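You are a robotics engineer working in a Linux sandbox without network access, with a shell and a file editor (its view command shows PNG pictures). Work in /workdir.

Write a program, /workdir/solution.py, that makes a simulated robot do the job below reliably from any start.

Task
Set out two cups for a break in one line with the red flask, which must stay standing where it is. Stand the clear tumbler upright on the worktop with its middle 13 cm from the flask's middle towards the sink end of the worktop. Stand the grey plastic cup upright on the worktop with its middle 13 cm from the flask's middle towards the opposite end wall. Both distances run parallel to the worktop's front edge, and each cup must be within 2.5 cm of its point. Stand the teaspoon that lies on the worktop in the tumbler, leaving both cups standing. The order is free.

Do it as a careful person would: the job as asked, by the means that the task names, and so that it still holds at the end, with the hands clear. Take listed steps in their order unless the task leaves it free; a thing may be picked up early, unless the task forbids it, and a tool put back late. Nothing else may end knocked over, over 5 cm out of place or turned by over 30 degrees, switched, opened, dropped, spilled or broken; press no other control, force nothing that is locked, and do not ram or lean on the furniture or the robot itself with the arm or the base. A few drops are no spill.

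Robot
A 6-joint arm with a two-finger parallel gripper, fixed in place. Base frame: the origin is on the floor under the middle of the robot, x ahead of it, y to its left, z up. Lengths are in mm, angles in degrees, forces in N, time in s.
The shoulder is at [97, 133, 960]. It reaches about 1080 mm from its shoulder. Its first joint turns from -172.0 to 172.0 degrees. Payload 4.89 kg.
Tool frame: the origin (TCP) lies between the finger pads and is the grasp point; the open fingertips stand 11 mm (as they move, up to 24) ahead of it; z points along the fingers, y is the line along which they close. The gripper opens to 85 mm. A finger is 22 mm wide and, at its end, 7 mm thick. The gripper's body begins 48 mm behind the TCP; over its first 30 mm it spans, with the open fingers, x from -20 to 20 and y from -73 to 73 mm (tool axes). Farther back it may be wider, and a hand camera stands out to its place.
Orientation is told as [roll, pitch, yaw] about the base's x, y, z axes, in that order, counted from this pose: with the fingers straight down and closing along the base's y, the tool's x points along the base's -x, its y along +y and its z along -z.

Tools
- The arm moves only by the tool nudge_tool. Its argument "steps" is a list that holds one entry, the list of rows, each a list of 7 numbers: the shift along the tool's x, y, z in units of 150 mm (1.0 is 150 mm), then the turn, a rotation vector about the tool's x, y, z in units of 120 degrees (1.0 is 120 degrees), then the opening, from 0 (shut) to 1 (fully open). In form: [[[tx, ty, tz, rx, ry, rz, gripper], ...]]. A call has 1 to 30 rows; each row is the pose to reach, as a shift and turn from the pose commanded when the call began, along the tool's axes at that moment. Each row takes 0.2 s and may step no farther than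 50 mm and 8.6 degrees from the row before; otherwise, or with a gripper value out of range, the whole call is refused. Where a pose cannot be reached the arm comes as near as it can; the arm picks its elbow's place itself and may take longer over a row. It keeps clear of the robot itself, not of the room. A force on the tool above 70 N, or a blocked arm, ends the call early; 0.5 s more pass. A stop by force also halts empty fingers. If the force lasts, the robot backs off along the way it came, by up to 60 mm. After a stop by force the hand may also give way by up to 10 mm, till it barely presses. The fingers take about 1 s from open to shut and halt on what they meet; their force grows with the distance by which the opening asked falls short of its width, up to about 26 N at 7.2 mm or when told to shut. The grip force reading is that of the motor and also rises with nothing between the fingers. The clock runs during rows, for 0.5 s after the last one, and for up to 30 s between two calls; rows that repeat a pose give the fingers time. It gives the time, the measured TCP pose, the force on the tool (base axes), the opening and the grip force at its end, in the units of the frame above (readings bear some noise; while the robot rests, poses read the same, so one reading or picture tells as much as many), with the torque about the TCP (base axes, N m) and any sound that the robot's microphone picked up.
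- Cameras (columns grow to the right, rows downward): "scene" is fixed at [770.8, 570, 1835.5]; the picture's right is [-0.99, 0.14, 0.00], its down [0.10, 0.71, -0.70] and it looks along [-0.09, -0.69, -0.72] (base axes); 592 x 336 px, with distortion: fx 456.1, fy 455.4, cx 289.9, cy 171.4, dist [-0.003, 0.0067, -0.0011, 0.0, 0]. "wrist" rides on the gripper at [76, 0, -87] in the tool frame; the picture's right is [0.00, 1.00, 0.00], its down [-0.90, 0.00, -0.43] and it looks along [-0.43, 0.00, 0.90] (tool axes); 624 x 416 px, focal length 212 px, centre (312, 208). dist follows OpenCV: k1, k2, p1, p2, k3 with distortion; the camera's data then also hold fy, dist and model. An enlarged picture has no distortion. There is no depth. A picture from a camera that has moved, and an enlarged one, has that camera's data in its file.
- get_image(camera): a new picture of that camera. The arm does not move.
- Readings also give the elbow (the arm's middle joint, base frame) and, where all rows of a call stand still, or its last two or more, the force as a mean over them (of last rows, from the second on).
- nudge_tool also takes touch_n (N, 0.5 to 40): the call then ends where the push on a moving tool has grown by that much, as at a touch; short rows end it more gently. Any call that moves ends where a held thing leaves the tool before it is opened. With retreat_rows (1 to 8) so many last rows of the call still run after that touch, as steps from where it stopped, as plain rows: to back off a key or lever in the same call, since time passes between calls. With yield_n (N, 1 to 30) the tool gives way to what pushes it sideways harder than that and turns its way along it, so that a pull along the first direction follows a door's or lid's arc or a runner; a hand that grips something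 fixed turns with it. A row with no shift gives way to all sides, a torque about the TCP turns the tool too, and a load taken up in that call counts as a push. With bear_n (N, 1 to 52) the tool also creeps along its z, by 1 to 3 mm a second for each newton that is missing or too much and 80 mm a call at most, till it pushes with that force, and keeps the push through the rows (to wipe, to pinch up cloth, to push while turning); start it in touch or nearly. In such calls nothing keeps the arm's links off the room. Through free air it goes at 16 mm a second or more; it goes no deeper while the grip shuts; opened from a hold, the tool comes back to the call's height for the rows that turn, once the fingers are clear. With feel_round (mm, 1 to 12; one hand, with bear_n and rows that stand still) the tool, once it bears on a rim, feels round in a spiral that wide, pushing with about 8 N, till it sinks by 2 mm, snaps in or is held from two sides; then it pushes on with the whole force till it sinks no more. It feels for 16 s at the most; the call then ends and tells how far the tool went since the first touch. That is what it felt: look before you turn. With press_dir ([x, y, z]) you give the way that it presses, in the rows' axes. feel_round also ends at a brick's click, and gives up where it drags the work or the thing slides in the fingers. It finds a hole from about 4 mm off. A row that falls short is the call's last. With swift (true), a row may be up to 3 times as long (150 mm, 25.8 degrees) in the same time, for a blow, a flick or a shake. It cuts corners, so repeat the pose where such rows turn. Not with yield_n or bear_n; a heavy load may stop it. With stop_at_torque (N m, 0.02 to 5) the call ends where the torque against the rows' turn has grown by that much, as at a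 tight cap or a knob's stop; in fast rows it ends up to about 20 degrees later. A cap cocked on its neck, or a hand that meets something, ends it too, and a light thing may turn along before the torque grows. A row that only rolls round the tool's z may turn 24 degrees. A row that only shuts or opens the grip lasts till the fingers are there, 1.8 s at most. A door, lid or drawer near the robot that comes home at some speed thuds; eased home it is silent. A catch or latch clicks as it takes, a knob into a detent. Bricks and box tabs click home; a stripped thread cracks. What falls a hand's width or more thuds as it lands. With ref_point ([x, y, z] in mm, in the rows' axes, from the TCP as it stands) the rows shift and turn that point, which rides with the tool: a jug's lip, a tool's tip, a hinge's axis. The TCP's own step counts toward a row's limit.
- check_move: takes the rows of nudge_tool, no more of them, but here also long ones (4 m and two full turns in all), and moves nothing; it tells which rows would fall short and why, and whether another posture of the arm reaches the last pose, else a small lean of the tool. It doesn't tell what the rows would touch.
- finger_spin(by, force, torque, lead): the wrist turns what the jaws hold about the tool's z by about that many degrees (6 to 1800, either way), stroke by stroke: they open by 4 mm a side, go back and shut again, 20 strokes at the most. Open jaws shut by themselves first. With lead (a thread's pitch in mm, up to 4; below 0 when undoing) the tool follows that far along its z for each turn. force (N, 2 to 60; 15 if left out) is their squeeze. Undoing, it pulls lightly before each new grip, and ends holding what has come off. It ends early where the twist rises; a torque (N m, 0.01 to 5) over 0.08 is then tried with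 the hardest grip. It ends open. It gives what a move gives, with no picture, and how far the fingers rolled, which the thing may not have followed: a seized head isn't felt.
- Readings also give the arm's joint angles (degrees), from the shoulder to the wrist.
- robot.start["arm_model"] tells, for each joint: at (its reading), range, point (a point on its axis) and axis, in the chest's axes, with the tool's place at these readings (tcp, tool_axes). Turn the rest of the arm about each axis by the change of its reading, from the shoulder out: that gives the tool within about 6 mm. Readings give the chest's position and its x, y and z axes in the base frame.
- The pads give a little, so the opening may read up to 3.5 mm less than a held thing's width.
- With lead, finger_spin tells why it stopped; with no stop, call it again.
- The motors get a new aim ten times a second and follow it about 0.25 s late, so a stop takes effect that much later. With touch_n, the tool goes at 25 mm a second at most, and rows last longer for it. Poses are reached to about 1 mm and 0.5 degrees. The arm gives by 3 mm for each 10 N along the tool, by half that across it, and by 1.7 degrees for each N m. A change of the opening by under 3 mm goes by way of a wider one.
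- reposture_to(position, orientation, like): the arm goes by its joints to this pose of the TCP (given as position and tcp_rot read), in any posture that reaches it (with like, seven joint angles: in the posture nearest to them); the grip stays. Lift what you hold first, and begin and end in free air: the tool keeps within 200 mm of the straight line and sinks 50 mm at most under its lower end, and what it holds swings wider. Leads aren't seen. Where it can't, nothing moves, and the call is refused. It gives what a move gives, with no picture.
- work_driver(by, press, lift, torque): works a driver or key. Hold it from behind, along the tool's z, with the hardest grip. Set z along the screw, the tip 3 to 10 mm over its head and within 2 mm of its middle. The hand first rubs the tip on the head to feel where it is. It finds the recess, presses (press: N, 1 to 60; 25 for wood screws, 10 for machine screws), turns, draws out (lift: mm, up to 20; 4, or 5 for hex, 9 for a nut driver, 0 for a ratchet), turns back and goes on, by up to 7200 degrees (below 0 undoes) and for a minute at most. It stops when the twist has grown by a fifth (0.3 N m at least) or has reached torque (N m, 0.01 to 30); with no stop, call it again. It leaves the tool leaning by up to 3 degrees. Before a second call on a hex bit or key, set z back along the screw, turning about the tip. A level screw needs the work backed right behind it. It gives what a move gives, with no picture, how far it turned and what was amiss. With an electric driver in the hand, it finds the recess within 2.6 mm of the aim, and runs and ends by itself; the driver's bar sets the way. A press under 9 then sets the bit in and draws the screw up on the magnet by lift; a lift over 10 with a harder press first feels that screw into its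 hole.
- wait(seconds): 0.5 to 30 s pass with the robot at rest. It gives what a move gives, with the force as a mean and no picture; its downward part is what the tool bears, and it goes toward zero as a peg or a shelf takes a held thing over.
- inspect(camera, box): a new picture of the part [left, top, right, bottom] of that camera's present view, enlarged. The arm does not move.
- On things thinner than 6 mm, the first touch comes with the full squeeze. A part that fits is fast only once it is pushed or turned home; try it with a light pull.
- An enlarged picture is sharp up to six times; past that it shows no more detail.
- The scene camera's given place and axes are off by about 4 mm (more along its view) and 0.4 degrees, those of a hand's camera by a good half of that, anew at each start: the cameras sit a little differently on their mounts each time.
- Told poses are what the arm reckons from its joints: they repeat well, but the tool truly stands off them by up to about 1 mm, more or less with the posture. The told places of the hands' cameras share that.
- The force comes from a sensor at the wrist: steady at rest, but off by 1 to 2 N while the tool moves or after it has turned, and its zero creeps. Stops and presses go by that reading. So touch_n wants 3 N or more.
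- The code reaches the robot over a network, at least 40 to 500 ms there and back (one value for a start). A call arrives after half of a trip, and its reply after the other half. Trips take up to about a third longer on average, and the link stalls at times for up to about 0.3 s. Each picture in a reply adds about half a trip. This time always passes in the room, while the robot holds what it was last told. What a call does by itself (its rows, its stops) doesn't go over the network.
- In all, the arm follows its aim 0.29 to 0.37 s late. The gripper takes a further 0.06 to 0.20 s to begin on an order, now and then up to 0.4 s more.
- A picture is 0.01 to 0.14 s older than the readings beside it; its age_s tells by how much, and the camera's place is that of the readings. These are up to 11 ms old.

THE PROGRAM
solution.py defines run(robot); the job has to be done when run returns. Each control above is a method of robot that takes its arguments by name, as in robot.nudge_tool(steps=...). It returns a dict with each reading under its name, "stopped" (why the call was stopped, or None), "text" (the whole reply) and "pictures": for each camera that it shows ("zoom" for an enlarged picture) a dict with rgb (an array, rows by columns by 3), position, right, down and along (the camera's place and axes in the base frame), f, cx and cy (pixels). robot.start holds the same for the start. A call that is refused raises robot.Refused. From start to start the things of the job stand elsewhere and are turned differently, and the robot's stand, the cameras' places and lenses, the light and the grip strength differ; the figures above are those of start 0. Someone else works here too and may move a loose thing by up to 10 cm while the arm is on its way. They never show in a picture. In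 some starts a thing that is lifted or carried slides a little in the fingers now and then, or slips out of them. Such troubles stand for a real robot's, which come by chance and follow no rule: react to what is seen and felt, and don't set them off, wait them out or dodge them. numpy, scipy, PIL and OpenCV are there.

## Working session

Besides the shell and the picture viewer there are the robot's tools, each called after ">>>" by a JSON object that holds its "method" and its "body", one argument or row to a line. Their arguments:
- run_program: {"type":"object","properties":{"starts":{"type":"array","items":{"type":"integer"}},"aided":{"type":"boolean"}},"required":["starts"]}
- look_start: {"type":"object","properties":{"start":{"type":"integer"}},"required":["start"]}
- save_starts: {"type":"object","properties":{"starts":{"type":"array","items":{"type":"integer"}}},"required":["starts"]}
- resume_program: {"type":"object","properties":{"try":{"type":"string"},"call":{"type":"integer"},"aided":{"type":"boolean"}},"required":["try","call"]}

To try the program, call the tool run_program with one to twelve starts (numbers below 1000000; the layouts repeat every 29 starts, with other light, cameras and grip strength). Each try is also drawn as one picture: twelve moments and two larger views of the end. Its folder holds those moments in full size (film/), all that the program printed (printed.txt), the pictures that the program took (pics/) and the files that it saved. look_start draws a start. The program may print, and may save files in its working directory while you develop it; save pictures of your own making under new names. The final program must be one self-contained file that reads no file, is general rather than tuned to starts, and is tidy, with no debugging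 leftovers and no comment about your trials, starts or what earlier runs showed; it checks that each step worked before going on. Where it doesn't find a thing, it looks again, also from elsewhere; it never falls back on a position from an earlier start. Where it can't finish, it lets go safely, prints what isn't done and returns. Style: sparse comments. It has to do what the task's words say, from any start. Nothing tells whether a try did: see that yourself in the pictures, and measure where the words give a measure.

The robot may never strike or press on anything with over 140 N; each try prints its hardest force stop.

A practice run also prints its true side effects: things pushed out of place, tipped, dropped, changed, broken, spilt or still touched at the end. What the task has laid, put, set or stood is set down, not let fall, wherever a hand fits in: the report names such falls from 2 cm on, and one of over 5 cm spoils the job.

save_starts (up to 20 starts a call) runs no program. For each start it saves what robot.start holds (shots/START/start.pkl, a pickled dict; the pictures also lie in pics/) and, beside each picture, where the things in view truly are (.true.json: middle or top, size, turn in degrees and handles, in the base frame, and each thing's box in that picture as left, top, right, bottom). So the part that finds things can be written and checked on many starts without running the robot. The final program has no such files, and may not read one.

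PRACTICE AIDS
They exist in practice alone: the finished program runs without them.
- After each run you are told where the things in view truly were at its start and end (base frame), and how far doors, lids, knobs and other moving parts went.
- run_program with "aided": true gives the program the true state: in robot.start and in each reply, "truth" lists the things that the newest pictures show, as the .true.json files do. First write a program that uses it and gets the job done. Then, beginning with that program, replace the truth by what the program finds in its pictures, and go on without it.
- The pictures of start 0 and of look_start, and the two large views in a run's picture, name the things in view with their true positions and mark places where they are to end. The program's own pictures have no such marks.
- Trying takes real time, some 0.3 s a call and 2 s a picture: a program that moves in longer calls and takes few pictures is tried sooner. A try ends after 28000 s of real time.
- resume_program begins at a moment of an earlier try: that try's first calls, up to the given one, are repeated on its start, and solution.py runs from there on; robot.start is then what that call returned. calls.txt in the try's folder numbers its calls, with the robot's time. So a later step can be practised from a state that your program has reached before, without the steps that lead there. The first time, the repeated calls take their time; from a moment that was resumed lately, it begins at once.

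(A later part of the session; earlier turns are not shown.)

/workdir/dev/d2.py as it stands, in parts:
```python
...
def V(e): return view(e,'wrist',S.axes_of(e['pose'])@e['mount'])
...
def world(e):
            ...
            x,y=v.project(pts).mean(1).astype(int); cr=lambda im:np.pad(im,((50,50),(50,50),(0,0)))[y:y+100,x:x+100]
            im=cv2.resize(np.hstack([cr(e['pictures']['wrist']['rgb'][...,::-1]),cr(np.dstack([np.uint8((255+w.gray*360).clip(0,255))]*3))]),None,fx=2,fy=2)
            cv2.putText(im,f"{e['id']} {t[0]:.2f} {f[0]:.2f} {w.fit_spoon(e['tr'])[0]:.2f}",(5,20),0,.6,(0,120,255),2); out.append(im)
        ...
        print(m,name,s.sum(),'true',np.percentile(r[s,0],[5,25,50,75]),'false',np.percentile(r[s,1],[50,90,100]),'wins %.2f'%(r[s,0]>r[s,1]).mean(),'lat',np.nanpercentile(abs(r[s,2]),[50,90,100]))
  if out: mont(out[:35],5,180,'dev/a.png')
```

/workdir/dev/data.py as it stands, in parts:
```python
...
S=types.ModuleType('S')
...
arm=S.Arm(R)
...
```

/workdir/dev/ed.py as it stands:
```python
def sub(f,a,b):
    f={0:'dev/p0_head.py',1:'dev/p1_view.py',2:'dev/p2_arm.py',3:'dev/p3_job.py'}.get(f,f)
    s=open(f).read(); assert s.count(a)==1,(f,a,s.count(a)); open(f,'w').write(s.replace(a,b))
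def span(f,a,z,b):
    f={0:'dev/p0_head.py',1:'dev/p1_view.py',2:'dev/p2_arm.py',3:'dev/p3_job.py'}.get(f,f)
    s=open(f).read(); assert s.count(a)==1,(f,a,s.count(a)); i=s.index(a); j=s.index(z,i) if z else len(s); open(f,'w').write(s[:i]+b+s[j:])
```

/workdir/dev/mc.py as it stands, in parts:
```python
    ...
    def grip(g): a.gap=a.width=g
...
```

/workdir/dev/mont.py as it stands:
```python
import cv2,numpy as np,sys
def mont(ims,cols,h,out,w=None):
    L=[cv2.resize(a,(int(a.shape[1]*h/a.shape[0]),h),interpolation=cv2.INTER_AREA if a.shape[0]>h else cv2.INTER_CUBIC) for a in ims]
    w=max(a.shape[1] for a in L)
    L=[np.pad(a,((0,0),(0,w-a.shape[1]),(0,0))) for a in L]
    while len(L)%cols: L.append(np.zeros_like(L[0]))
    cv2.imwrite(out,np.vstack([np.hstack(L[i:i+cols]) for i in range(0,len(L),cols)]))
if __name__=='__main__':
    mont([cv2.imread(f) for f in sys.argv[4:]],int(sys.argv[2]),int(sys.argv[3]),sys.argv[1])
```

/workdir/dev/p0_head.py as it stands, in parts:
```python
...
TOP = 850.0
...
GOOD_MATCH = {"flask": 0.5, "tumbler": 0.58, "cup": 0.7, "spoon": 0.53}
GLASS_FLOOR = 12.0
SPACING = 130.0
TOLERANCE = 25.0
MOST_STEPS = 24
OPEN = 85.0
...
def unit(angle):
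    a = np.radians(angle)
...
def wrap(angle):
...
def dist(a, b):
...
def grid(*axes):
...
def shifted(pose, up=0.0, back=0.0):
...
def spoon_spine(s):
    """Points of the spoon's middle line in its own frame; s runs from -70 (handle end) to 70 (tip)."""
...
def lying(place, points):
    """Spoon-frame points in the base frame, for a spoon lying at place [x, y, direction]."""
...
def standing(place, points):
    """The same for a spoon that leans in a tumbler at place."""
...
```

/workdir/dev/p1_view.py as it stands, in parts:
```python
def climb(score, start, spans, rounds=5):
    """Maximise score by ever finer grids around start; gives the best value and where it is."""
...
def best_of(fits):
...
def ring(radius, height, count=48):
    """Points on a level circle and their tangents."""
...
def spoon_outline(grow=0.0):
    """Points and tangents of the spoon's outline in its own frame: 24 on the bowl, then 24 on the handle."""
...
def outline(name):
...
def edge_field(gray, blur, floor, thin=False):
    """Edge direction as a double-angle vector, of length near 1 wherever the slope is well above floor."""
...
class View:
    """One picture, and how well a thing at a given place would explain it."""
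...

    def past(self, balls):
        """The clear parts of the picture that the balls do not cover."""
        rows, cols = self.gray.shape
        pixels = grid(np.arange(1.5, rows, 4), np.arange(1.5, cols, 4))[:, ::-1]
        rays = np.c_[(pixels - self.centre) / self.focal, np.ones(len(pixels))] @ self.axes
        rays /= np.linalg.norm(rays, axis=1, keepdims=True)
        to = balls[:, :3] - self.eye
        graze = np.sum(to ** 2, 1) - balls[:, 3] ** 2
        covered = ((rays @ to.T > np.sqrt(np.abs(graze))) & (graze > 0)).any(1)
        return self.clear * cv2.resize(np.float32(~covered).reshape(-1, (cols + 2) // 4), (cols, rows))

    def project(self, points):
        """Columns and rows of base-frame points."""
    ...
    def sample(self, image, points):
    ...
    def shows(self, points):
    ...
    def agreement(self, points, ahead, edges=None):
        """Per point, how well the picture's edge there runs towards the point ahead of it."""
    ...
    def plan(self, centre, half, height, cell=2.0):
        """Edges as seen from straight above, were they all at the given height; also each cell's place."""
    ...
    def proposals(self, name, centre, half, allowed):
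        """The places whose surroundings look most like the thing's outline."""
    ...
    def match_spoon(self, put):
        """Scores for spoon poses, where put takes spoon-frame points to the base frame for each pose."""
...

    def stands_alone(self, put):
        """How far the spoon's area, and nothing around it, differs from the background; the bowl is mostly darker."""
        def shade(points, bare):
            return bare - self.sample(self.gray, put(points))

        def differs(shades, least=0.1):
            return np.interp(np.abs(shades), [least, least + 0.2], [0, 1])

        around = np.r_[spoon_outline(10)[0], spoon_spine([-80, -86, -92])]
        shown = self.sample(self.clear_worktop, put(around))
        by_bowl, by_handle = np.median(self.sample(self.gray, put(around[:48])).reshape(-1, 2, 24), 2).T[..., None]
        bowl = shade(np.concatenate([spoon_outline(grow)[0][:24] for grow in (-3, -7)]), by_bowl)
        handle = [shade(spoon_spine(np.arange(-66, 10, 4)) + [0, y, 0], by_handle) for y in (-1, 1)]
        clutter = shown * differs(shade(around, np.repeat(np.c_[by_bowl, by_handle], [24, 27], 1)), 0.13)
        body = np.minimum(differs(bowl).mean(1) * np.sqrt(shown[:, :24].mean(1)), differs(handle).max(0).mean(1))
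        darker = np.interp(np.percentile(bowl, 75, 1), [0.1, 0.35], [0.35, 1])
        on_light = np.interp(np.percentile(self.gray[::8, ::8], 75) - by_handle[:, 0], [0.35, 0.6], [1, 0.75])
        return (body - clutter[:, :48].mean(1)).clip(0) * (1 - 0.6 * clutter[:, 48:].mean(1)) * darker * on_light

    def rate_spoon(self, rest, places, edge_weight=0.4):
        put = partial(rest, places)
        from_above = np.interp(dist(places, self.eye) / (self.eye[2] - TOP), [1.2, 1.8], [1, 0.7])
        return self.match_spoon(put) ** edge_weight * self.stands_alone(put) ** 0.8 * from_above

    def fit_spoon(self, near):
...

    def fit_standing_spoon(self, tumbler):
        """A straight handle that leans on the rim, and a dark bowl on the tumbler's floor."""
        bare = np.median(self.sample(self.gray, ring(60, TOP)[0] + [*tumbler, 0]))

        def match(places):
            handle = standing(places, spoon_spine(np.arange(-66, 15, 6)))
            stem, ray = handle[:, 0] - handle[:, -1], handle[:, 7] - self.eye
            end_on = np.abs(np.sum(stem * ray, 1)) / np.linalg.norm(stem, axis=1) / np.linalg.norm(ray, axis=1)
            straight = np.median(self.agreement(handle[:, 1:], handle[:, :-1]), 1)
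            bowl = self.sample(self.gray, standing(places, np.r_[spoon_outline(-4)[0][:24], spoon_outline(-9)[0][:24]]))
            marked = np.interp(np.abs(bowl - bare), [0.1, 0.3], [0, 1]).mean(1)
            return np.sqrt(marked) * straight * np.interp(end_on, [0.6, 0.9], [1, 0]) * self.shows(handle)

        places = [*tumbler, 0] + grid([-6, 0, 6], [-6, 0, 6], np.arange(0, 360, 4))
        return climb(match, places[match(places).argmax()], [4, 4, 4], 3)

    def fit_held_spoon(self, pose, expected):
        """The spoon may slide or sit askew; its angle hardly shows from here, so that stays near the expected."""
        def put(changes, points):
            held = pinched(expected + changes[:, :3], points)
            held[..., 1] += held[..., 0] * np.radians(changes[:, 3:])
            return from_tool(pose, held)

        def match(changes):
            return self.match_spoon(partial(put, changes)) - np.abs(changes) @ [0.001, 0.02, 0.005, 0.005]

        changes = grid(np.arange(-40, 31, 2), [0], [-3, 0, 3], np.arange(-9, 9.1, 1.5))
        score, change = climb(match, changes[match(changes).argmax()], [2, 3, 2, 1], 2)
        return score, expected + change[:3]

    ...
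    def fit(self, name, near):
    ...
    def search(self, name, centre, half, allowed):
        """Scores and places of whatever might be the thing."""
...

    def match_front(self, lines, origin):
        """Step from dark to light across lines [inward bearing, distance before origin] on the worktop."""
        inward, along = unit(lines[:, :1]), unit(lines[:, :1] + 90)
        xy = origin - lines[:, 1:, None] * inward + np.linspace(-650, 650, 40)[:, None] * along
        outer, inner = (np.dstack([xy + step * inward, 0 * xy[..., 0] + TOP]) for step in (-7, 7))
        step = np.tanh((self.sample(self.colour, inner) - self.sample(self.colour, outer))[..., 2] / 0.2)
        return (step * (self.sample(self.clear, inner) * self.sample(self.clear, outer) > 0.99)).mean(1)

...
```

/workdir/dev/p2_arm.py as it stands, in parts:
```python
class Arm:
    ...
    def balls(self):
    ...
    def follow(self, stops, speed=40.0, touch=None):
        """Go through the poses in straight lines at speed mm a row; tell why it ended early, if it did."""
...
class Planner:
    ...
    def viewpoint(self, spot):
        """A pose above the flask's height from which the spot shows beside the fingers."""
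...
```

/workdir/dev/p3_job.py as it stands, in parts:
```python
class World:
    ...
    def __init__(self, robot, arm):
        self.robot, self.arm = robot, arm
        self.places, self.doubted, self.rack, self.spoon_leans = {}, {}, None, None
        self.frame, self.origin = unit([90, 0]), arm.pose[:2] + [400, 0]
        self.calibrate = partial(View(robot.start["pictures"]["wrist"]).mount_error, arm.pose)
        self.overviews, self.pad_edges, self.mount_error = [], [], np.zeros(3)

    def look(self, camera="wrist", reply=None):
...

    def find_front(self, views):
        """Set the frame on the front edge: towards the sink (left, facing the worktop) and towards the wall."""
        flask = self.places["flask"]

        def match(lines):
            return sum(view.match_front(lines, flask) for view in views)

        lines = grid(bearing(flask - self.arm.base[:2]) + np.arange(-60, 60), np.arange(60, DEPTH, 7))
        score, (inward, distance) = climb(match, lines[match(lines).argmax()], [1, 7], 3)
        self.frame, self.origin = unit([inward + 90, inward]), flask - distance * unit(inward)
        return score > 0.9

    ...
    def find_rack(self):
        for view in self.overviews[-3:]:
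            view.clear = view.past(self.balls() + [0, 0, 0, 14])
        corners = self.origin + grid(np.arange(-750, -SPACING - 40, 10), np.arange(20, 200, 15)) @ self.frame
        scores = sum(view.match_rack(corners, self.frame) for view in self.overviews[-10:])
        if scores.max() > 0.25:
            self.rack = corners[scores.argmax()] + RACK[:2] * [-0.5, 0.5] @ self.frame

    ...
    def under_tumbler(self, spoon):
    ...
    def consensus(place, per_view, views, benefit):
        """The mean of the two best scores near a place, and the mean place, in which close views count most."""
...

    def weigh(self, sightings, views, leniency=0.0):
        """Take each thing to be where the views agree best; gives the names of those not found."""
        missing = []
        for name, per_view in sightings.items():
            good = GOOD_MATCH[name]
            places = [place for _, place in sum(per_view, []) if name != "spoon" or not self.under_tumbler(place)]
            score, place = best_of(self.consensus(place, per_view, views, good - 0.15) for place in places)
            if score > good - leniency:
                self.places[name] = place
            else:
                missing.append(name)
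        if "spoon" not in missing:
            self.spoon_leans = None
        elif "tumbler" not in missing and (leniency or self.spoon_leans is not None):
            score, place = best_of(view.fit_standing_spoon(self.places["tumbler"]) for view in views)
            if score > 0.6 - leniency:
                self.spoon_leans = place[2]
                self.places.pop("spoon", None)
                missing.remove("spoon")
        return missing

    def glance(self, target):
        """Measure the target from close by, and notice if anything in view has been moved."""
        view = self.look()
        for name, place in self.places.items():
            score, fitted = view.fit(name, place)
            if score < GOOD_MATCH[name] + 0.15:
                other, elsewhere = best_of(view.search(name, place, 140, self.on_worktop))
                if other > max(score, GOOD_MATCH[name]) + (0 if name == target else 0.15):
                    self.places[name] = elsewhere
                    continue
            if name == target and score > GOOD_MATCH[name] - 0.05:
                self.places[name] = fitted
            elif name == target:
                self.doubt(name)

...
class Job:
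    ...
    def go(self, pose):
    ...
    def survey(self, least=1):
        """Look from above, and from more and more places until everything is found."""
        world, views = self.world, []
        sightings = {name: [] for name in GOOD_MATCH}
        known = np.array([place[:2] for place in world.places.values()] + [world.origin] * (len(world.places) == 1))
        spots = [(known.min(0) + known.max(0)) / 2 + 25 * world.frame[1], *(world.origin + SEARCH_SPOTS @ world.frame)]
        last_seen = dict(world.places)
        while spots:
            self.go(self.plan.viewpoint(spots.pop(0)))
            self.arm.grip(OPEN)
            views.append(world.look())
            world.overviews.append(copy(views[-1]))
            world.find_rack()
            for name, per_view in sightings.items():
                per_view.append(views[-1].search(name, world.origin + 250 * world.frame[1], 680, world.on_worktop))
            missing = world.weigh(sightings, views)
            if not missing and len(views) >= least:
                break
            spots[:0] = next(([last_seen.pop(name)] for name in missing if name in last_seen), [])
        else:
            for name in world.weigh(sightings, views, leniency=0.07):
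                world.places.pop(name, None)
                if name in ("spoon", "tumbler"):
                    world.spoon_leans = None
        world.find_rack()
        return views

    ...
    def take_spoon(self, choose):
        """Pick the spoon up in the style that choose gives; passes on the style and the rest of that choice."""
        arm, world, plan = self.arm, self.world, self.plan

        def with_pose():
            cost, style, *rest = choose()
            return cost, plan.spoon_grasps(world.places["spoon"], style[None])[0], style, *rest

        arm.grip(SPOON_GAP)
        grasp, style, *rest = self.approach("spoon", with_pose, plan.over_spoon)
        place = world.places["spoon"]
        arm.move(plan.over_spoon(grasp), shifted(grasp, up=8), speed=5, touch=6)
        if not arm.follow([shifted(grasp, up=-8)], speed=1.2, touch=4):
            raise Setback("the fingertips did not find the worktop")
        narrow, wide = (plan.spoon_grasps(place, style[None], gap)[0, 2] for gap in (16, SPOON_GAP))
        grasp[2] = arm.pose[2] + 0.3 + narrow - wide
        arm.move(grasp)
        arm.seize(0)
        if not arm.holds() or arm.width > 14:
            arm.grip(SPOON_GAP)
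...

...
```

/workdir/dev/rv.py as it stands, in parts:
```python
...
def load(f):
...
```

```bash
cd /workdir && export OMP_NUM_THREADS=1 OPENBLAS_NUM_THREADS=1 && cat > dev/d3.py <<'E'
from d2 import *
T=pickle.load(open('dev/dr_tours.pkl','rb'))
for i in range(0,len(T),8):
    g=T[i:i+8]; o=[]
    for e in g:
        v=V(e); t=np.array(e['raw']['tumbler']['centre'][:2]); s,p=v.fit_standing_spoon(t)
        pts=S.standing(p,S.spoon_spine(np.arange(-66,70,8)))
        o.append('%.2f(%.1f,%d,%d)'%(s,v.sample(v.clear_worktop,pts).mean(),np.linalg.norm(v.eye-[*t,850])/10,p[2]%360))
    print(g[0]['id'],'IN ' if g[0]['z']>900 else 'out',*o)
E
python dev/d3.py
```

```text
142:11 out 0.07(1.0,45,170) 0.49(1.0,56,239) 0.25(1.0,63,170) 0.48(1.0,59,357) 0.12(1.0,78,287) 0.07(1.0,44,165) 0.12(1.0,43,15) 0.84(0.2,60,206)
142:79 out 0.19(1.0,45,50) 0.46(1.0,56,240) 0.29(1.0,64,285) 0.44(1.0,59,0) 0.09(1.0,78,93) 0.07(1.0,44,170) 0.23(1.0,42,6) 0.74(0.3,60,202)
144:15 out 0.40(1.0,48,52) 0.32(1.0,65,13) 0.58(0.6,71,280) 0.25(1.0,67,3) 0.12(1.0,85,257) 0.34(1.0,50,58) 0.51(1.0,49,237) 0.32(1.0,64,168)
144:103 out 0.29(1.0,45,52) 0.19(1.0,65,17) 0.45(0.6,71,264) 0.35(1.0,67,234) 0.14(1.0,85,260) 0.37(1.0,50,54) 0.51(1.0,49,236) 0.25(1.0,64,165)
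146:15 out 0.45(1.0,48,268) 0.41(1.0,59,13) 0.15(1.0,66,196) 0.38(1.0,62,358) 0.11(1.0,80,78) 0.27(1.0,46,279) 0.49(1.0,52,233) 0.69(0.8,62,297)
146:62 IN  0.97(1.0,49,139) 0.86(1.0,59,131) 0.77(0.9,66,136) 0.90(1.0,62,133) 0.86(1.0,80,130) 0.89(1.0,46,130) 0.95(1.0,51,132) 0.69(0.8,62,298)
149:12 out 0.18(1.0,45,282) 0.52(1.0,56,239) 0.36(1.0,63,285) 0.46(1.0,58,356) 0.11(1.0,78,118) 0.12(1.0,44,157) 0.12(1.0,42,16) 0.89(0.1,60,210)
149:100 out 0.20(1.0,45,286) 0.53(1.0,56,13) 0.22(1.0,63,289) 0.46(1.0,58,356) 0.17(1.0,77,288) 0.10(1.0,44,291) 0.17(1.0,42,21) 0.91(0.2,60,209)
152:11 out 0.33(1.0,45,125) 0.14(1.0,53,247) 0.65(1.0,60,60) 0.20(1.0,55,5) 0.53(1.0,75,303) 0.44(1.0,42,254) 0.09(1.0,40,33) 0.15(0.2,59,94)
152:99 out 0.31(1.0,45,126) 0.23(1.0,53,239) 0.57(1.0,60,60) 0.22(1.0,55,3) 0.56(1.0,75,305) 0.39(1.0,43,248) 0.06(1.0,40,30) 0.20(0.0,59,208)
160:11 out 0.11(1.0,45,164) 0.30(1.0,64,254) 0.47(0.5,70,278) 0.17(1.0,73,13) 0.07(1.0,84,260) 0.41(1.0,49,53) 0.50(1.0,53,221) 0.38(1.0,64,303)
160:99 out 0.11(1.0,45,160) 0.26(1.0,64,244) 0.47(0.5,71,271) 0.17(1.0,73,356) 0.14(1.0,84,261) 0.42(1.0,49,52) 0.47(1.0,53,221) 0.30(1.0,64,301)
162:13 out 0.43(1.0,45,117) 0.09(1.0,52,358) 0.44(1.0,60,60) 0.00(1.0,63,186) 0.27(0.9,75,62) 0.53(1.0,44,113) 0.17(1.0,45,6) 0.14(0.3,59,121)
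162:55 IN  0.64(1.0,45,126) 0.65(1.0,52,130) 0.73(1.0,60,62) 0.62(0.9,63,125) 0.51(1.0,75,145) 0.66(1.0,44,147) 0.75(1.0,45,131) 0.12(0.2,59,91)
164:10 out 0.17(1.0,45,76) 0.55(1.0,55,238) 0.30(1.0,62,287) 0.62(1.0,57,356) 0.13(1.0,76,282) 0.06(1.0,43,304) 0.10(1.0,41,23) 0.77(0.1,59,214)
164:52 IN  0.90(1.0,45,116) 0.94(1.0,55,113) 0.73(1.0,62,116) 0.95(1.0,57,108) 0.73(1.0,76,124) 0.90(1.0,43,116) 0.97(1.0,41,109) 0.74(0.0,59,214)
165:10 out 0.07(1.0,45,164) 0.46(1.0,57,238) 0.25(1.0,64,156) 0.35(1.0,59,355) 0.16(1.0,78,130) 0.09(1.0,44,177) 0.14(1.0,43,249) 0.77(0.5,60,313)
165:98 out 0.17(1.0,45,44) 0.42(1.0,57,13) 0.16(1.0,64,165) 0.40(1.0,59,0) 0.16(0.9,78,126) 0.09(1.0,44,168) 0.18(1.0,43,241) 0.74(0.6,60,309)
170:13 out 0.32(1.0,45,282) 0.54(1.0,54,237) 0.29(1.0,62,280) 0.47(1.0,56,223) 0.24(1.0,76,274) 0.11(1.0,43,163) 0.06(1.0,41,357) 0.62(0.1,59,220)
170:55 IN  0.89(1.0,45,143) 0.82(1.0,54,134) 0.67(1.0,62,140) 0.93(1.0,57,133) 0.46(1.0,76,145) 0.81(1.0,43,148) 0.71(1.0,41,133) 0.67(0.0,59,216)
```

```bash
cd /workdir && export OMP_NUM_THREADS=1 OPENBLAS_NUM_THREADS=1 && cat > dev/d4.py <<'E'
from d2 import *
from functools import partial
C=pickle.load(open('dev/dr_close.pkl','rb')); rng=np.random.default_rng(0); R=[]
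def trace(v,near):
    def match(places): return v.match_spoon(partial(S.lying,places))
    places=near+S.grid(np.arange(-15,16,3),np.arange(-15,16,3),np.arange(-12,13,2))
    return S.climb(match,places[match(places).argmax()],[2,2,2],3)
for e in C:
    v=V(e); W=world(e); near=e['tr']+rng.normal(size=3)*[5,5,3]
    s,p=v.fit_spoon(near); t,q=trace(v,near)
    oth=S.best_of(f for f in v.search('spoon',near,140,W.on_worktop) if S.dist(f[1],e['tr'])>25 or abs(S.wrap(f[1][2]-e['tr'][2]))>25)[0]
    fal=[trace(v,e['tr']+[*(rng.uniform(45,100)*S.unit(e['tr'][2]+rng.choice([-90,90])+rng.uniform(-40,40))),rng.uniform(-30,30)])[0] for _ in range(5)]
    lat=lambda p:(S.lying(p,S.spoon_spine([-18]))-S.lying(e['tr'],S.spoon_spine([-18])))[0,:2]@S.unit([e['tr'][2]+90,e['tr'][2]]).T
    R.append((e['z'],s,t,oth,max(fal),*lat(p),*lat(q)))
    if s<.48 and (t<.4 or abs(lat(q)[0])>3) or oth>.5: print(e['id'],e['tilt'],np.array(R[-1]))
R=np.array(R)
for n,s in (('rated',R[:,1]>.48),('unrated',R[:,1]<=.48)):
    print(n,s.sum()); print(np.percentile(abs(R[s]),[0,10,50,90,100],axis=0))
E
time python dev/d4.py
```

```text
142:39 16 [850.     0.38   0.43   0.     0.06  -1.73   0.7   -3.68  -0.  ]
142:44 10 [850.     0.19   0.38   0.48   0.19  -0.9    3.47  -1.21   4.04]
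144:73 24 [847.     0.26   0.31   0.4    0.22   1.61   0.57   1.6   -0.51]
149:70 1 [845.     0.15   0.38   0.34   0.27   3.2    1.03   1.2    2.29]
149:85 1 [845.     0.13   0.4    0.31   0.23  -4.22   1.33   0.54   2.69]
152:29 169 [845.     0.21   0.46   0.31   0.08   2.29   2.97  -3.77   4.67]
152:30 169 [845.     0.29   0.45   0.49   0.13  -0.78   3.88  -4.76   3.58]
160:49 177 [845.     0.11   0.37   0.21   0.22   1.44   1.29   0.94   2.07]
162:37 9 [850.     0.45   0.39   0.44   0.03  -1.33  -1.62   0.64   7.4 ]
162:42 17 [850.     0.13   0.39   0.3    0.2   -2.59 -11.38   1.83   0.59]
164:48 5 [857.     0.82   0.77   0.5    0.11   0.54  -0.41   0.35  -0.51]
165:48 8 [845.     0.13   0.37   0.41   0.07  -4.9    4.5    3.41   3.41]
165:49 8 [845.     0.13   0.39   0.     0.26   1.48  -0.94   1.22  -0.24]
165:68 8 [845.     0.14   0.36   0.     0.19   1.45   1.25   1.51   3.18]
170:46 0 [857.     0.66   0.61   0.5    0.08   0.4   -2.43   0.65  -2.5 ]
rated 79
[[850.     0.51   0.48   0.     0.01   0.03   0.02   0.02   0.  ]
 [856.6    0.55   0.56   0.     0.02   0.14   0.14   0.08   0.18]
 [857.     0.72   0.63   0.28   0.07   0.86   0.87   0.72   0.92]
 [857.     0.83   0.78   0.41   0.17   2.1    2.56   1.75   2.77]
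 [858.     0.91   0.87   0.5    0.29   5.57   6.53   3.47   5.52]]
unrated 40
[[845.     0.05   0.31   0.     0.02   0.02   0.11   0.01   0.  ]
 [845.     0.13   0.38   0.     0.05   0.61   0.4    0.23   0.23]
 [850.     0.3    0.45   0.32   0.14   1.6    1.31   1.39   1.53]
 [857.     0.42   0.58   0.44   0.23   3.67   4.5    2.61   4.23]
 [857.     0.47   0.73   0.49   0.33   6.6   11.38   4.76   7.4 ]]
real	1m5.333s
user	1m3.859s
sys	0m1.164s
```

```bash
cd /workdir && export OMP_NUM_THREADS=1 OPENBLAS_NUM_THREADS=1 && mkdir -p dev/old/v4 && cp dev/p[0-3]_*.py dev/old/v4/ && PYTHONPATH=dev python - <<'E'
from ed import *
span(1,"    def past(self, balls):","        to = balls[:, :3] - self.eye",'''    def rays(self, step=1):
        """Base-frame directions through the middles of the picture's squares of step pixels."""
        pixels = grid(*[np.arange((step - 1) / 2, size, step) for size in self.gray.shape])[:, ::-1]
        rays = np.c_[(pixels - self.centre) / self.focal, np.ones(len(pixels))] @ self.axes
        return rays / np.linalg.norm(rays, axis=1, keepdims=True)

    def since(self, earlier):
        """This view shaded only where it differs from an earlier one from the same place."""
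        rays = self.rays().reshape(*self.gray.shape, 3)
        before = earlier.sample(earlier.gray, self.eye + rays * (TOP - self.eye[2]) / np.minimum(rays[..., 2:], -0.1))
        change = self.gray - before
        jitter = 0.6 * np.minimum(*[ndimage.morphological_gradient(gray, 3) for gray in (before, self.gray)]) + 0.02
        view = copy(self)
        view.gray = -2.3 * ndimage.grey_closing((np.abs(change - np.median(change)) - jitter).clip(0, 0.3), 3)
        return view

    def past(self, balls):
        """The clear parts of the picture that the balls do not cover."""
        (rows, cols), rays = self.gray.shape, self.rays(4)
''')
span(1,"    def fit_standing_spoon(self, tumbler):","    def fit_held_spoon",'''    def trace_spoon(self, near):
        """Fit by the outline alone, which from close by also shows on a dark or shiny ground."""
        def match(places):
            return self.match_spoon(partial(lying, places)) + 0.15

        places = near + grid(np.arange(-15, 16, 3), np.arange(-15, 16, 3), np.arange(-12, 13, 2))
        return climb(match, places[match(places).argmax()], [2, 2, 2], 3)

    def match_standing_spoon(self, places):
        """A straight handle that leans on the rim, and a dark bowl on the tumbler's floor."""
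        handle = standing(places, spoon_spine(np.arange(-66, 15, 6)))
        stem, ray = handle[:, 0] - handle[:, -1], handle[:, 7] - self.eye
        end_on = np.abs(np.sum(stem * ray, 1)) / np.linalg.norm(stem, axis=1) / np.linalg.norm(ray, axis=1)
        straight = np.median(self.agreement(handle[:, 1:], handle[:, :-1]), 1)
        bare = np.median(self.sample(self.gray, lying(places[0], ring(60, 0)[0])))
        bowl = self.sample(self.gray, standing(places, np.r_[spoon_outline(-4)[0][:24], spoon_outline(-9)[0][:24]]))
        marked = np.interp(np.abs(bowl - bare), [0.1, 0.3], [0, 1]).mean(1)
        return np.sqrt(marked) * straight * np.interp(end_on, [0.6, 0.9], [1, 0])

''')
sub(3,"    def weigh(self, sightings, views, leniency=0.0):",'''    def fit_standing_spoon(self, views):
        """One pose has to suit all views that show the tumbler clear of other things, and it takes two of them."""
        centre = [*self.places["tumbler"], 0]
        glass = lying(centre, np.r_[ring(25, GLASS_FLOOR)[0], outline("tumbler")[0]])
        weights = np.array([view.sample(view.clear_worktop, glass).mean() ** 4 for view in views])

        def match(places):
            return weights @ [view.match_standing_spoon(places) for view in views] / max(weights.sum(), 2)

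        places = centre + grid([-6, 0, 6], [-6, 0, 6], np.arange(0, 360, 4))
        return climb(match, places[match(places).argmax()], [4, 4, 4], 3)

    def weigh(self, sightings, views, leniency=0.0):''')
E
cat > dev/d5.py <<'E'
from d2 import *
import itertools
T=pickle.load(open('dev/dr_tours.pkl','rb'))
for i in range(0,len(T),8):
    g=T[i:i+8]; vs=[V(e) for e in g]; W=world(g[0])
    print(g[0]['id'],'IN ' if g[0]['z']>900 else 'out',np.array([W.fit_standing_spoon(vs[:n])[0] for n in range(1,9)]),np.array([W.fit_standing_spoon([vs[0],v])[0] for v in vs[1:]]))
E
python dev/d5.py
```

```text
142:11 out [0.04 0.24 0.15 0.17 0.13 0.11 0.09 0.09] [0.24 0.17 0.24 0.03 0.17 0.05 0.04]
142:79 out [0.09 0.19 0.13 0.15 0.11 0.09 0.07 0.06] [0.19 0.26 0.23 0.14 0.12 0.09 0.05]
144:15 out [0.14 0.15 0.13 0.15 0.12 0.1  0.22 0.19] [0.15 0.2  0.13 0.15 0.28 0.44 0.19]
144:103 out [0.16 0.12 0.09 0.11 0.08 0.15 0.22 0.19] [0.12 0.09 0.17 0.16 0.35 0.29 0.13]
146:15 out [0.19 0.3  0.21 0.18 0.14 0.12 0.12 0.12] [0.3  0.21 0.21 0.19 0.34 0.28 0.21]
146:62 IN  [0.49 0.89 0.84 0.87 0.86 0.86 0.87 0.82] [0.89 0.89 0.91 0.88 0.9  0.94 0.5 ]
149:12 out [0.08 0.25 0.15 0.2  0.16 0.13 0.11 0.1 ] [0.25 0.13 0.19 0.07 0.09 0.08 0.08]
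149:100 out [0.1  0.23 0.15 0.17 0.13 0.11 0.1  0.1 ] [0.23 0.12 0.11 0.17 0.23 0.08 0.09]
152:11 out [0.15 0.07 0.21 0.15 0.12 0.12 0.1  0.1 ] [0.07 0.31 0.12 0.29 0.18 0.09 0.15]
152:99 out [0.17 0.08 0.18 0.13 0.13 0.1  0.09 0.09] [0.08 0.27 0.17 0.32 0.28 0.17 0.17]
160:11 out [0.06 0.13 0.14 0.11 0.08 0.14 0.12 0.1 ] [0.13 0.09 0.15 0.06 0.32 0.25 0.12]
160:99 out [0.07 0.13 0.12 0.1  0.11 0.1  0.13 0.12] [0.13 0.11 0.06 0.08 0.29 0.24 0.1 ]
162:13 out [0.22 0.22 0.15 0.11 0.11 0.09 0.07 0.07] [0.22 0.22 0.22 0.14 0.4  0.21 0.22]
162:55 IN  [0.33 0.63 0.55 0.6  0.53 0.53 0.56 0.56] [0.63 0.57 0.62 0.47 0.66 0.68 0.33]
164:10 out [0.1  0.25 0.17 0.22 0.17 0.14 0.12 0.12] [0.25 0.16 0.29 0.08 0.11 0.06 0.1 ]
164:52 IN  [0.46 0.91 0.83 0.82 0.77 0.78 0.8  0.79] [0.91 0.8  0.89 0.76 0.89 0.93 0.45]
165:10 out [0.05 0.21 0.11 0.16 0.13 0.09 0.08 0.08] [0.21 0.16 0.21 0.11 0.09 0.03 0.06]
165:98 out [0.1  0.13 0.09 0.18 0.14 0.12 0.09 0.09] [0.13 0.12 0.2  0.1  0.18 0.05 0.05]
170:13 out [0.08 0.2  0.13 0.2  0.16 0.13 0.11 0.11] [0.2  0.2  0.22 0.08 0.09 0.07 0.08]
170:55 IN  [0.44 0.7  0.59 0.63 0.58 0.54 0.56 0.55] [0.7  0.69 0.76 0.65 0.82 0.7  0.44]
```

```bash
cd /workdir && export OMP_NUM_THREADS=1 OPENBLAS_NUM_THREADS=1 && PYTHONPATH=dev python - <<'E'
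from ed import *
sub(3,'''        elif "tumbler" not in missing and (leniency or self.spoon_leans is not None):
            score, place = best_of(view.fit_standing_spoon(self.places["tumbler"]) for view in views)
            if score > 0.6 - leniency:
''','''        elif "tumbler" not in missing:
            score, place = self.fit_standing_spoon(views)
            if score > 0.52 - 2 * leniency:
''')
sub(3,'''            score, fitted = view.fit(name, place)
            if score < GOOD''','''            score, fitted = view.fit(name, place)
            if name == target == "spoon" and score < GOOD_MATCH[name]:
                score, fitted = best_of([(score, fitted), view.trace_spoon(place)])
            if score < GOOD''')
span(3,"        last_seen = dict(world.places)","        else:\n            for name in world.weigh",'''        lookouts = [(self.plan.viewpoint(spot), None) for spot in spots]
        # On the drainer, a dropped spoon shows only by how the picture has changed.
        lookouts[2:2] = world.first_looks
        last_seen = dict(world.places)
        while lookouts:
            pose, earlier = lookouts.pop(0)
            self.go(pose)
            self.arm.grip(OPEN)
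            views.append(world.overview())
            area = world.origin + 250 * world.frame[1], 680, world.on_worktop
            for name, per_view in sightings.items():
                per_view.append(views[-1].search(name, *area))
            if earlier:
                sightings["spoon"][-1] += views[-1].since(earlier).search("spoon", *area)
            missing = world.weigh(sightings, views)
            if not missing and len(views) >= least:
                break
            for name in [name for name in missing if name in last_seen][:1]:
                lookouts.insert(0, (self.plan.viewpoint(last_seen.pop(name)), None))
''')
sub(3,"    def find_front(self, views):",'''    def overview(self):
        view = self.look()
        self.first_looks = [*self.first_looks, (self.arm.pose, view)][:5]
        self.overviews = [*self.overviews, copy(view)][-10:]
        self.find_rack()
        return view

    def find_front(self, views):''')
sub(3,"for view in self.overviews[-10:])","for view in self.overviews)")
sub(3,"        self.overviews, self.pad_edges, self.mount_error = [], [], np.zeros(3)","        self.overviews, self.first_looks, self.pad_edges, self.mount_error = [], [], [], np.zeros(3)")
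sub(3,"arm.follow([shifted(grasp, up=-8)], speed=1.2, touch=4)","arm.follow([shifted(grasp, up=-8 - DRAINER_DEPTH)], speed=1.2, touch=4)")
sub(0,"GLASS_FLOOR = 12.0\n","GLASS_FLOOR = 12.0\nDRAINER_DEPTH = 14.0\n")
E
cat > dev/d6.py <<'E'
from d2 import *
A=pickle.load(open('dev/dr_again.pkl','rb')); groups={}
for e in A: groups.setdefault((e['id'][:3],*e['tr']),[]).append(e)
R=[]
for g in groups.values():
    W=world(g[-1]); vs=[V(e) for e in g]; area=W.origin+250*W.frame[1],680,W.on_worktop; tr=g[-1]['tr']
    pv=[v.search('spoon',*area)+v.since(V(e['old'])).search('spoon',*area) for v,e in zip(vs,g)]
    c=[W.consensus(p,pv,vs,.38) for _,p in sum(pv,[]) if not W.under_tumbler(p)]
    good=lambda p:S.dist(p,tr)<25 and abs(S.wrap(p[2]-tr[2]))<20
    t=S.best_of(f for f in c if good(f[1])); f=S.best_of(f for f in c if not good(f[1]))
    R.append((t[0],f[0],S.dist(t[1],tr) if t[0] else 0,abs(S.wrap(t[1][2]-tr[2])) if t[0] else 0))
    if t[0]<.55 or f[0]>.44: print(g[0]['id'],len(g),g[-1]['z'],np.array(R[-1]),(f[1]-tr).round())
print(len(R));print(np.percentile(R,[0,10,50,90,100],axis=0))
E
time python dev/d6.py
```

```text
142:36 3 850.0 [0.54 0.37 4.39 0.99] [ -0.  -1. 186.]
142:41 3 850.0 [0.38 0.35 7.48 4.33] [ 33. -95. 352.]
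142:46 3 851.0 [0.46 0.4  3.16 2.25] [-20.  44.  71.]
144:30 3 847.0 [ 0.43  0.39 10.07  9.04] [-697. -622.  -28.]
146:40 3 850.0 [0.47 0.38 9.51 4.82] [-512. -308.   84.]
162:23 3 857.0 [0.47 0.39 8.53 1.69] [ 115. -145.   85.]
162:48 3 858.0 [0.7  0.46 0.77 2.68] [ -3.   0. 181.]
164:30 3 857.0 [0.74 0.46 1.81 0.46] [ 42.  88. 167.]
164:45 3 857.0 [0.87 0.46 1.18 0.08] [-10.  93. 167.]
165:45 3 845.0 [0.38 0.39 8.03 1.15] [-685. -522.   72.]
49
[[ 0.38  0.34  0.77  0.06]
 [ 0.47  0.36  1.38  0.27]
 [ 0.64  0.39  3.    1.16]
 [ 0.81  0.42  8.73  4.8 ]
 [ 0.87  0.46 11.26  9.04]]
real	6m59.175s
user	6m56.538s
sys	0m8.040s
```

```bash
cd /workdir && export OMP_NUM_THREADS=1 OPENBLAS_NUM_THREADS=1 && cat > dev/d7.py <<'E'
from d2 import *
from functools import partial
A=pickle.load(open('dev/dr_again.pkl','rb')); groups={}; out=[]
for e in A: groups.setdefault((e['id'][:3],*e['tr']),[]).append(e)
for g in groups.values():
    if g[0]['id'] not in '142:41 142:46 144:30 146:40 162:23 165:45': continue
    for e in g:
        v=V(e); w=v.since(V(e['old'])); w2=v.since(V(dict(e['old'],mount=e['mount']))); W=world(e)
        s,p=w.fit_spoon(e['tr']); put=partial(S.lying,p[None])
        pr=[q for q in w.proposals('spoon',W.origin+250*W.frame[1],680,W.on_worktop)]
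        print(e['id'],(e['mount']-e['old']['mount']),'%.2f same-mount %.2f edge %.2f alone %.2f slant %.2f shows %.2f'%(s,w2.fit_spoon(e['tr'])[0],w.match_spoon(put)[0],w.stands_alone(put)[0],S.dist(p,v.eye)/(v.eye[2]-850),v.shows(put(S.spoon_outline()[0]))[0]),[(q-e['tr']).round() for q in pr if S.dist(q,e['tr'])<40])
        x,y=v.project(S.lying(e['tr'],S.spoon_outline()[0])).mean(1).astype(int).clip(0,[623,415]); cr=lambda im:np.pad(im,((50,50),(50,50),(0,0)))[y:y+100,x:x+100]
        out.append(np.hstack([cr(e['pictures']['wrist']['rgb'][...,::-1]),cr(np.dstack([np.uint8((255+w.gray*360).clip(0,255))]*3))]))
mont(out,3,220,'dev/a.png')
E
python dev/d7.py
```

```text
142:41 [-0.13 -0.03 -0.02] 0.35 same-mount 0.35 edge 0.18 alone 0.63 slant 1.18 shows 1.00 [array([-11.,   0., 351.])]
142:42 [-0.06 -0.03 -0.  ] 0.37 same-mount 0.36 edge 0.19 alone 0.67 slant 0.84 shows 1.00 [array([-10.,  -2., 357.])]
142:43 [0. 0. 0.] 0.25 same-mount 0.25 edge 0.20 alone 0.41 slant 0.86 shows 0.75 [array([ -4.,  -7., 353.])]
142:46 [-0.13 -0.03 -0.02] 0.38 same-mount 0.38 edge 0.29 alone 0.56 slant 1.11 shows 1.00 [array([-3., -5., -5.])]
142:47 [-0.06 -0.03 -0.  ] 0.55 same-mount 0.55 edge 0.39 alone 0.76 slant 0.79 shows 1.00 [array([-4., -3., -5.])]
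142:48 [0. 0. 0.] 0.11 same-mount 0.11 edge 0.11 alone 0.20 slant 0.80 shows 0.70 []
144:30 [-0.15 -0.01  0.15] 0.33 same-mount 0.33 edge 0.18 alone 0.59 slant 0.79 shows 1.00 [array([-20., -13.,   1.])]
144:31 [0.   0.   0.57] 0.48 same-mount 0.48 edge 0.25 alone 0.80 slant 0.57 shows 1.00 [array([-6., -1., -0.]), array([ -5.,   8., 166.])]
144:32 [0. 0. 0.] 0.29 same-mount 0.29 edge 0.04 alone 0.10 slant 1.30 shows 0.81 [array([ -8.,   3., 167.]), array([-30., -23.,  -5.])]
146:40 [ 0.   -0.03  0.44] 0.47 same-mount 0.48 edge 0.33 alone 0.69 slant 1.22 shows 1.00 [array([-12.,  -1., 358.]), array([ -9.,  -7., 173.])]
146:41 [-0.02 -0.03  0.09] 0.43 same-mount 0.42 edge 0.05 alone 0.14 slant 0.74 shows 1.00 [array([ -8.,   1., 356.]), array([ -8.,   1., 182.])]
146:42 [0. 0. 0.] 0.40 same-mount 0.40 edge 0.28 alone 0.70 slant 1.42 shows 1.00 [array([-17.,   3., 348.]), array([ -5.,   1., 184.])]
162:23 [-0.13  0.   -0.06] 0.26 same-mount 0.26 edge 0.12 alone 0.05 slant 1.10 shows 1.00 [array([ -7.,  -3., 185.]), array([-23.,   9., -17.])]
162:24 [-0.05  0.   -0.02] 0.39 same-mount 0.37 edge 0.52 alone 0.42 slant 0.69 shows 1.00 [array([-7., -3., -7.]), array([15.,  2., 14.]), array([ 11., -19.,  26.])]
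162:25 [0. 0. 0.] 0.41 same-mount 0.41 edge 0.31 alone 0.54 slant 0.21 shows 0.92 [array([ -1., -15.,   2.]), array([ -5.,   3., 182.]), array([  1., -39.,   3.])]
165:45 [-0.08  0.03 -1.2 ] 0.41 same-mount 0.39 edge 0.04 alone 0.29 slant 0.95 shows 1.00 [array([-19.,  -5., 360.])]
165:46 [-0.03  0.08 -0.58] 0.31 same-mount 0.33 edge 0.14 alone 0.47 slant 0.73 shows 1.00 [array([  2.,  -4., 361.])]
165:47 [0. 0. 0.] 0.38 same-mount 0.38 edge 0.25 alone 0.62 slant 1.24 shows 1.00 [array([-10., -11., 368.])]
```

View /workdir/dev/a.png

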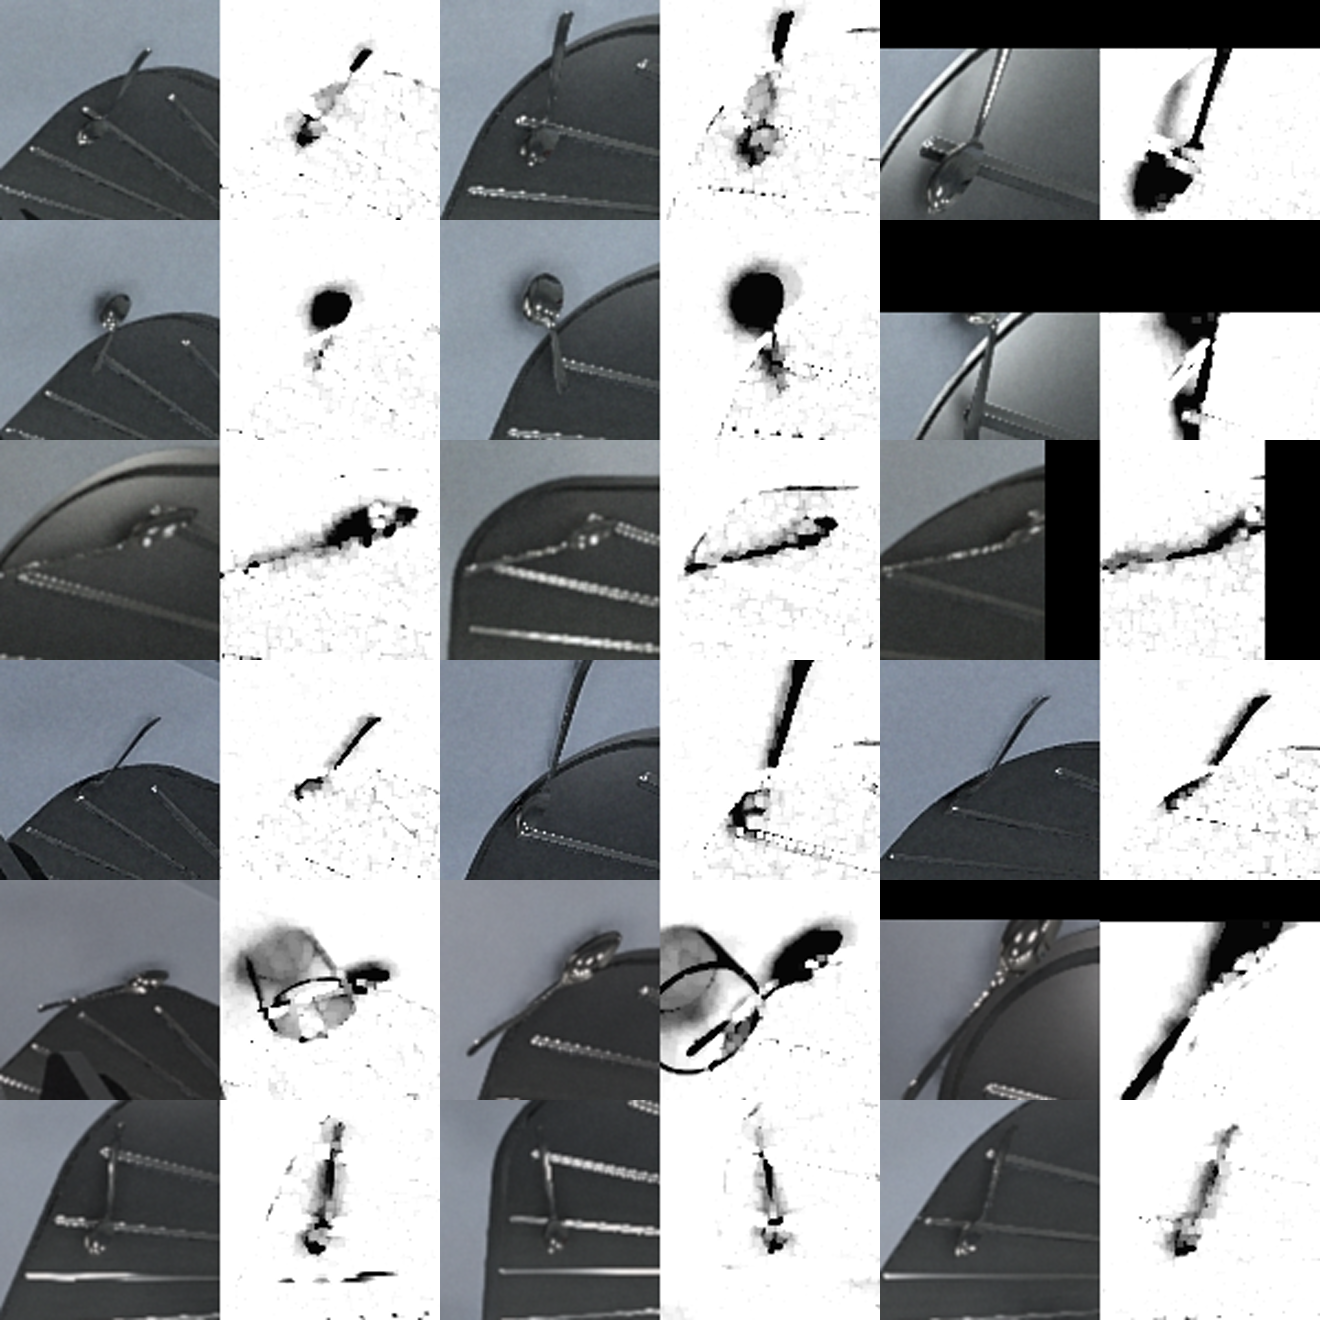

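```bash
cd /workdir && export OMP_NUM_THREADS=1 OPENBLAS_NUM_THREADS=1 && cat > dev/d8.py <<'E'
from d2 import *
A=pickle.load(open('dev/dr_again.pkl','rb')); groups={}
for e in A: groups.setdefault((e['id'][:3],*e['tr']),[]).append(e)
def var(v,o,m):
    cap,mix,ghost=m
    rays=v.rays().reshape(*v.gray.shape,3)
    before=o.sample(o.gray,v.eye+rays*(S.TOP-v.eye[2])/np.minimum(rays[...,2:],-0.1))
    ch=v.gray-before; ch-=np.median(ch)
    then,now=[ndimage.morphological_gradient(g,3) for g in (before,v.gray)]
    nov=(np.abs(ch)-0.6*np.minimum(then,now)-0.02).clip(0)
    if ghost: nov*=cv2.blur(now,(9,9))>ghost*cv2.blur(then,(9,9))
    c=np.interp(before-np.percentile(before,75),[-0.6,-0.2],cap).astype(np.float32)
    w=copy(v); w.gray=-0.7*ndimage.grey_closing(np.minimum(nov/c,1),3)
    if mix: w.edges=(1-mix)*v.edges+mix*S.edge_field(w.gray,1.0,0.03)
    return w
modes=eval(sys.argv[1]); R={m:[] for m in modes}
for g in groups.values():
    W=world(g[-1]); vs=[V(e) for e in g]; os_=[V(e['old']) for e in g]; area=W.origin+250*W.frame[1],680,W.on_worktop; tr=g[-1]['tr']
    for m in modes:
        pv=[var(v,o,m).search('spoon',*area) for v,o in zip(vs,os_)]
        c=[W.consensus(p,pv,vs,0) for _,p in sum(pv,[]) if not W.under_tumbler(p)]
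        good=lambda p:S.dist(p,tr)<25 and abs(S.wrap(p[2]-tr[2]))<20
        t=S.best_of(f for f in c if good(f[1])); f=S.best_of(f for f in c if S.dist(f[1],tr)>50);  n=S.best_of(f for f in c if not good(f[1]))
        R[m].append((t[0],f[0],t[0]-n[0]))
for m,r in R.items():
    r=np.sort(r,0); print(m,'true',r[:9,0],'\n    far false',r[-5:,1],np.median(r[:,1]).round(2),'margin',r[:6,2])
E
time python dev/d8.py "[((.3,.3),0,0),((.15,.35),0,0.5),((.15,.35),0.5,0.5),((.3,.3),0.5,0.5)]"
```

```text
((0.3, 0.3), 0, 0) true [0.36 0.38 0.43 0.47 0.47 0.47 0.48 0.54 0.55] 
    far false [0.21 0.28 0.29 0.34 0.36] 0.15 margin [0.08 0.12 0.12 0.18 0.19 0.21]
((0.15, 0.35), 0, 0.5) true [0.24 0.4  0.42 0.44 0.52 0.52 0.53 0.53 0.54] 
    far false [0.2  0.21 0.22 0.22 0.32] 0.14 margin [-0.12  0.15  0.17  0.19  0.21  0.22]
((0.15, 0.35), 0.5, 0.5) true [0.43 0.44 0.45 0.49 0.51 0.54 0.56 0.57 0.59] 
    far false [0.2  0.2  0.21 0.25 0.37] 0.14 margin [0.08 0.13 0.22 0.22 0.25 0.28]
((0.3, 0.3), 0.5, 0.5) true [0.41 0.42 0.43 0.44 0.46 0.51 0.51 0.6  0.6 ] 
    far false [0.24 0.28 0.31 0.32 0.4 ] 0.15 margin [0.08 0.12 0.17 0.17 0.23 0.23]
real	9m30.308s
user	9m15.002s
sys	0m15.768s
```

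```bash
cd /workdir && export OMP_NUM_THREADS=1 OPENBLAS_NUM_THREADS=1 && PYTHONPATH=dev python - <<'E'
from ed import *
span(1,"    def since(self, earlier):","    def past(self, balls):","")
sub(1,"    def match_front(self, lines, origin):",'''    def search_changes(self, earlier, *area):
        """Search for the spoon in what differs from an earlier view from here; little does, so a match counts more."""
        rays = self.rays().reshape(*self.gray.shape, 3)
        before = earlier.sample(earlier.gray, self.eye + rays * (TOP - self.eye[2]) / np.minimum(rays[..., 2:], -0.1))
        change = self.gray - before
        jitter = 0.6 * np.minimum(*[ndimage.morphological_gradient(gray, 3) for gray in (before, self.gray)]) + 0.02
        view = copy(self)
        view.gray = -2.3 * ndimage.grey_closing((np.abs(change - np.median(change)) - jitter).clip(0, 0.3), 3)
        return [(1.25 * score, place) for score, place in view.search("spoon", *area)]

    def match_front(self, lines, origin):''')
sub(3,'views[-1].since(earlier).search("spoon", *area)','views[-1].search_changes(earlier, *area)')
E
cat > dev/d9.py <<'E'
from d2 import *
import inspect,textwrap
src=open('dev/p1_view.py').read(); a=src.index('    def stands_alone'); src=textwrap.dedent(src[a:src.index('    def rate_spoon')])
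new=src.replace("    body =","    tail = [self.sample(self.gray, put(around[48:] + [0, y, 0])) for y in (0, -13, 13)]\n    goes_on = differs(np.subtract(tail[1:], tail[0])).min(0)\n    clutter[:, 48:] *= 0.25 + 0.75 * goes_on\n    body =")
F=[]
for s in (src,new): exec(s,S.__dict__); F.append(S.stands_alone)
A=[e for e in pickle.load(open('dev/dr_again.pkl','rb')) if e['z']>855][::2]+pickle.load(open('dev/dr_tours.pkl','rb'))[::3]
R=[[],[]]
for e in A:
    v=V(e); W=world(e); tr=e['tr']
    for i in (0,1):
        S.View.stands_alone=F[i]
        c=[f for f in v.search('spoon',W.origin+250*W.frame[1],680,W.on_worktop) if not W.under_tumbler(f[1])]
        good=lambda p:S.dist(p,tr)<25 and abs(S.wrap(p[2]-tr[2]))<20
        R[i].append((S.best_of(f for f in c if good(f[1]))[0] if 'old' in e else np.nan,S.best_of(f for f in c if S.dist(f[1],tr)>40)[0]))
for r in R: print(np.nanpercentile(r,[5,25,50,75,90,97,100],axis=0).T)
E
time python dev/d9.py
```

```text
[[0.24 0.34 0.48 0.76 0.8  0.83 0.86]
 [0.24 0.3  0.35 0.39 0.42 0.44 0.49]]
[[0.23 0.44 0.58 0.76 0.8  0.83 0.86]
 [0.24 0.31 0.35 0.39 0.42 0.44 0.45]]
real	5m50.388s
user	5m47.738s
sys	0m6.529s
```

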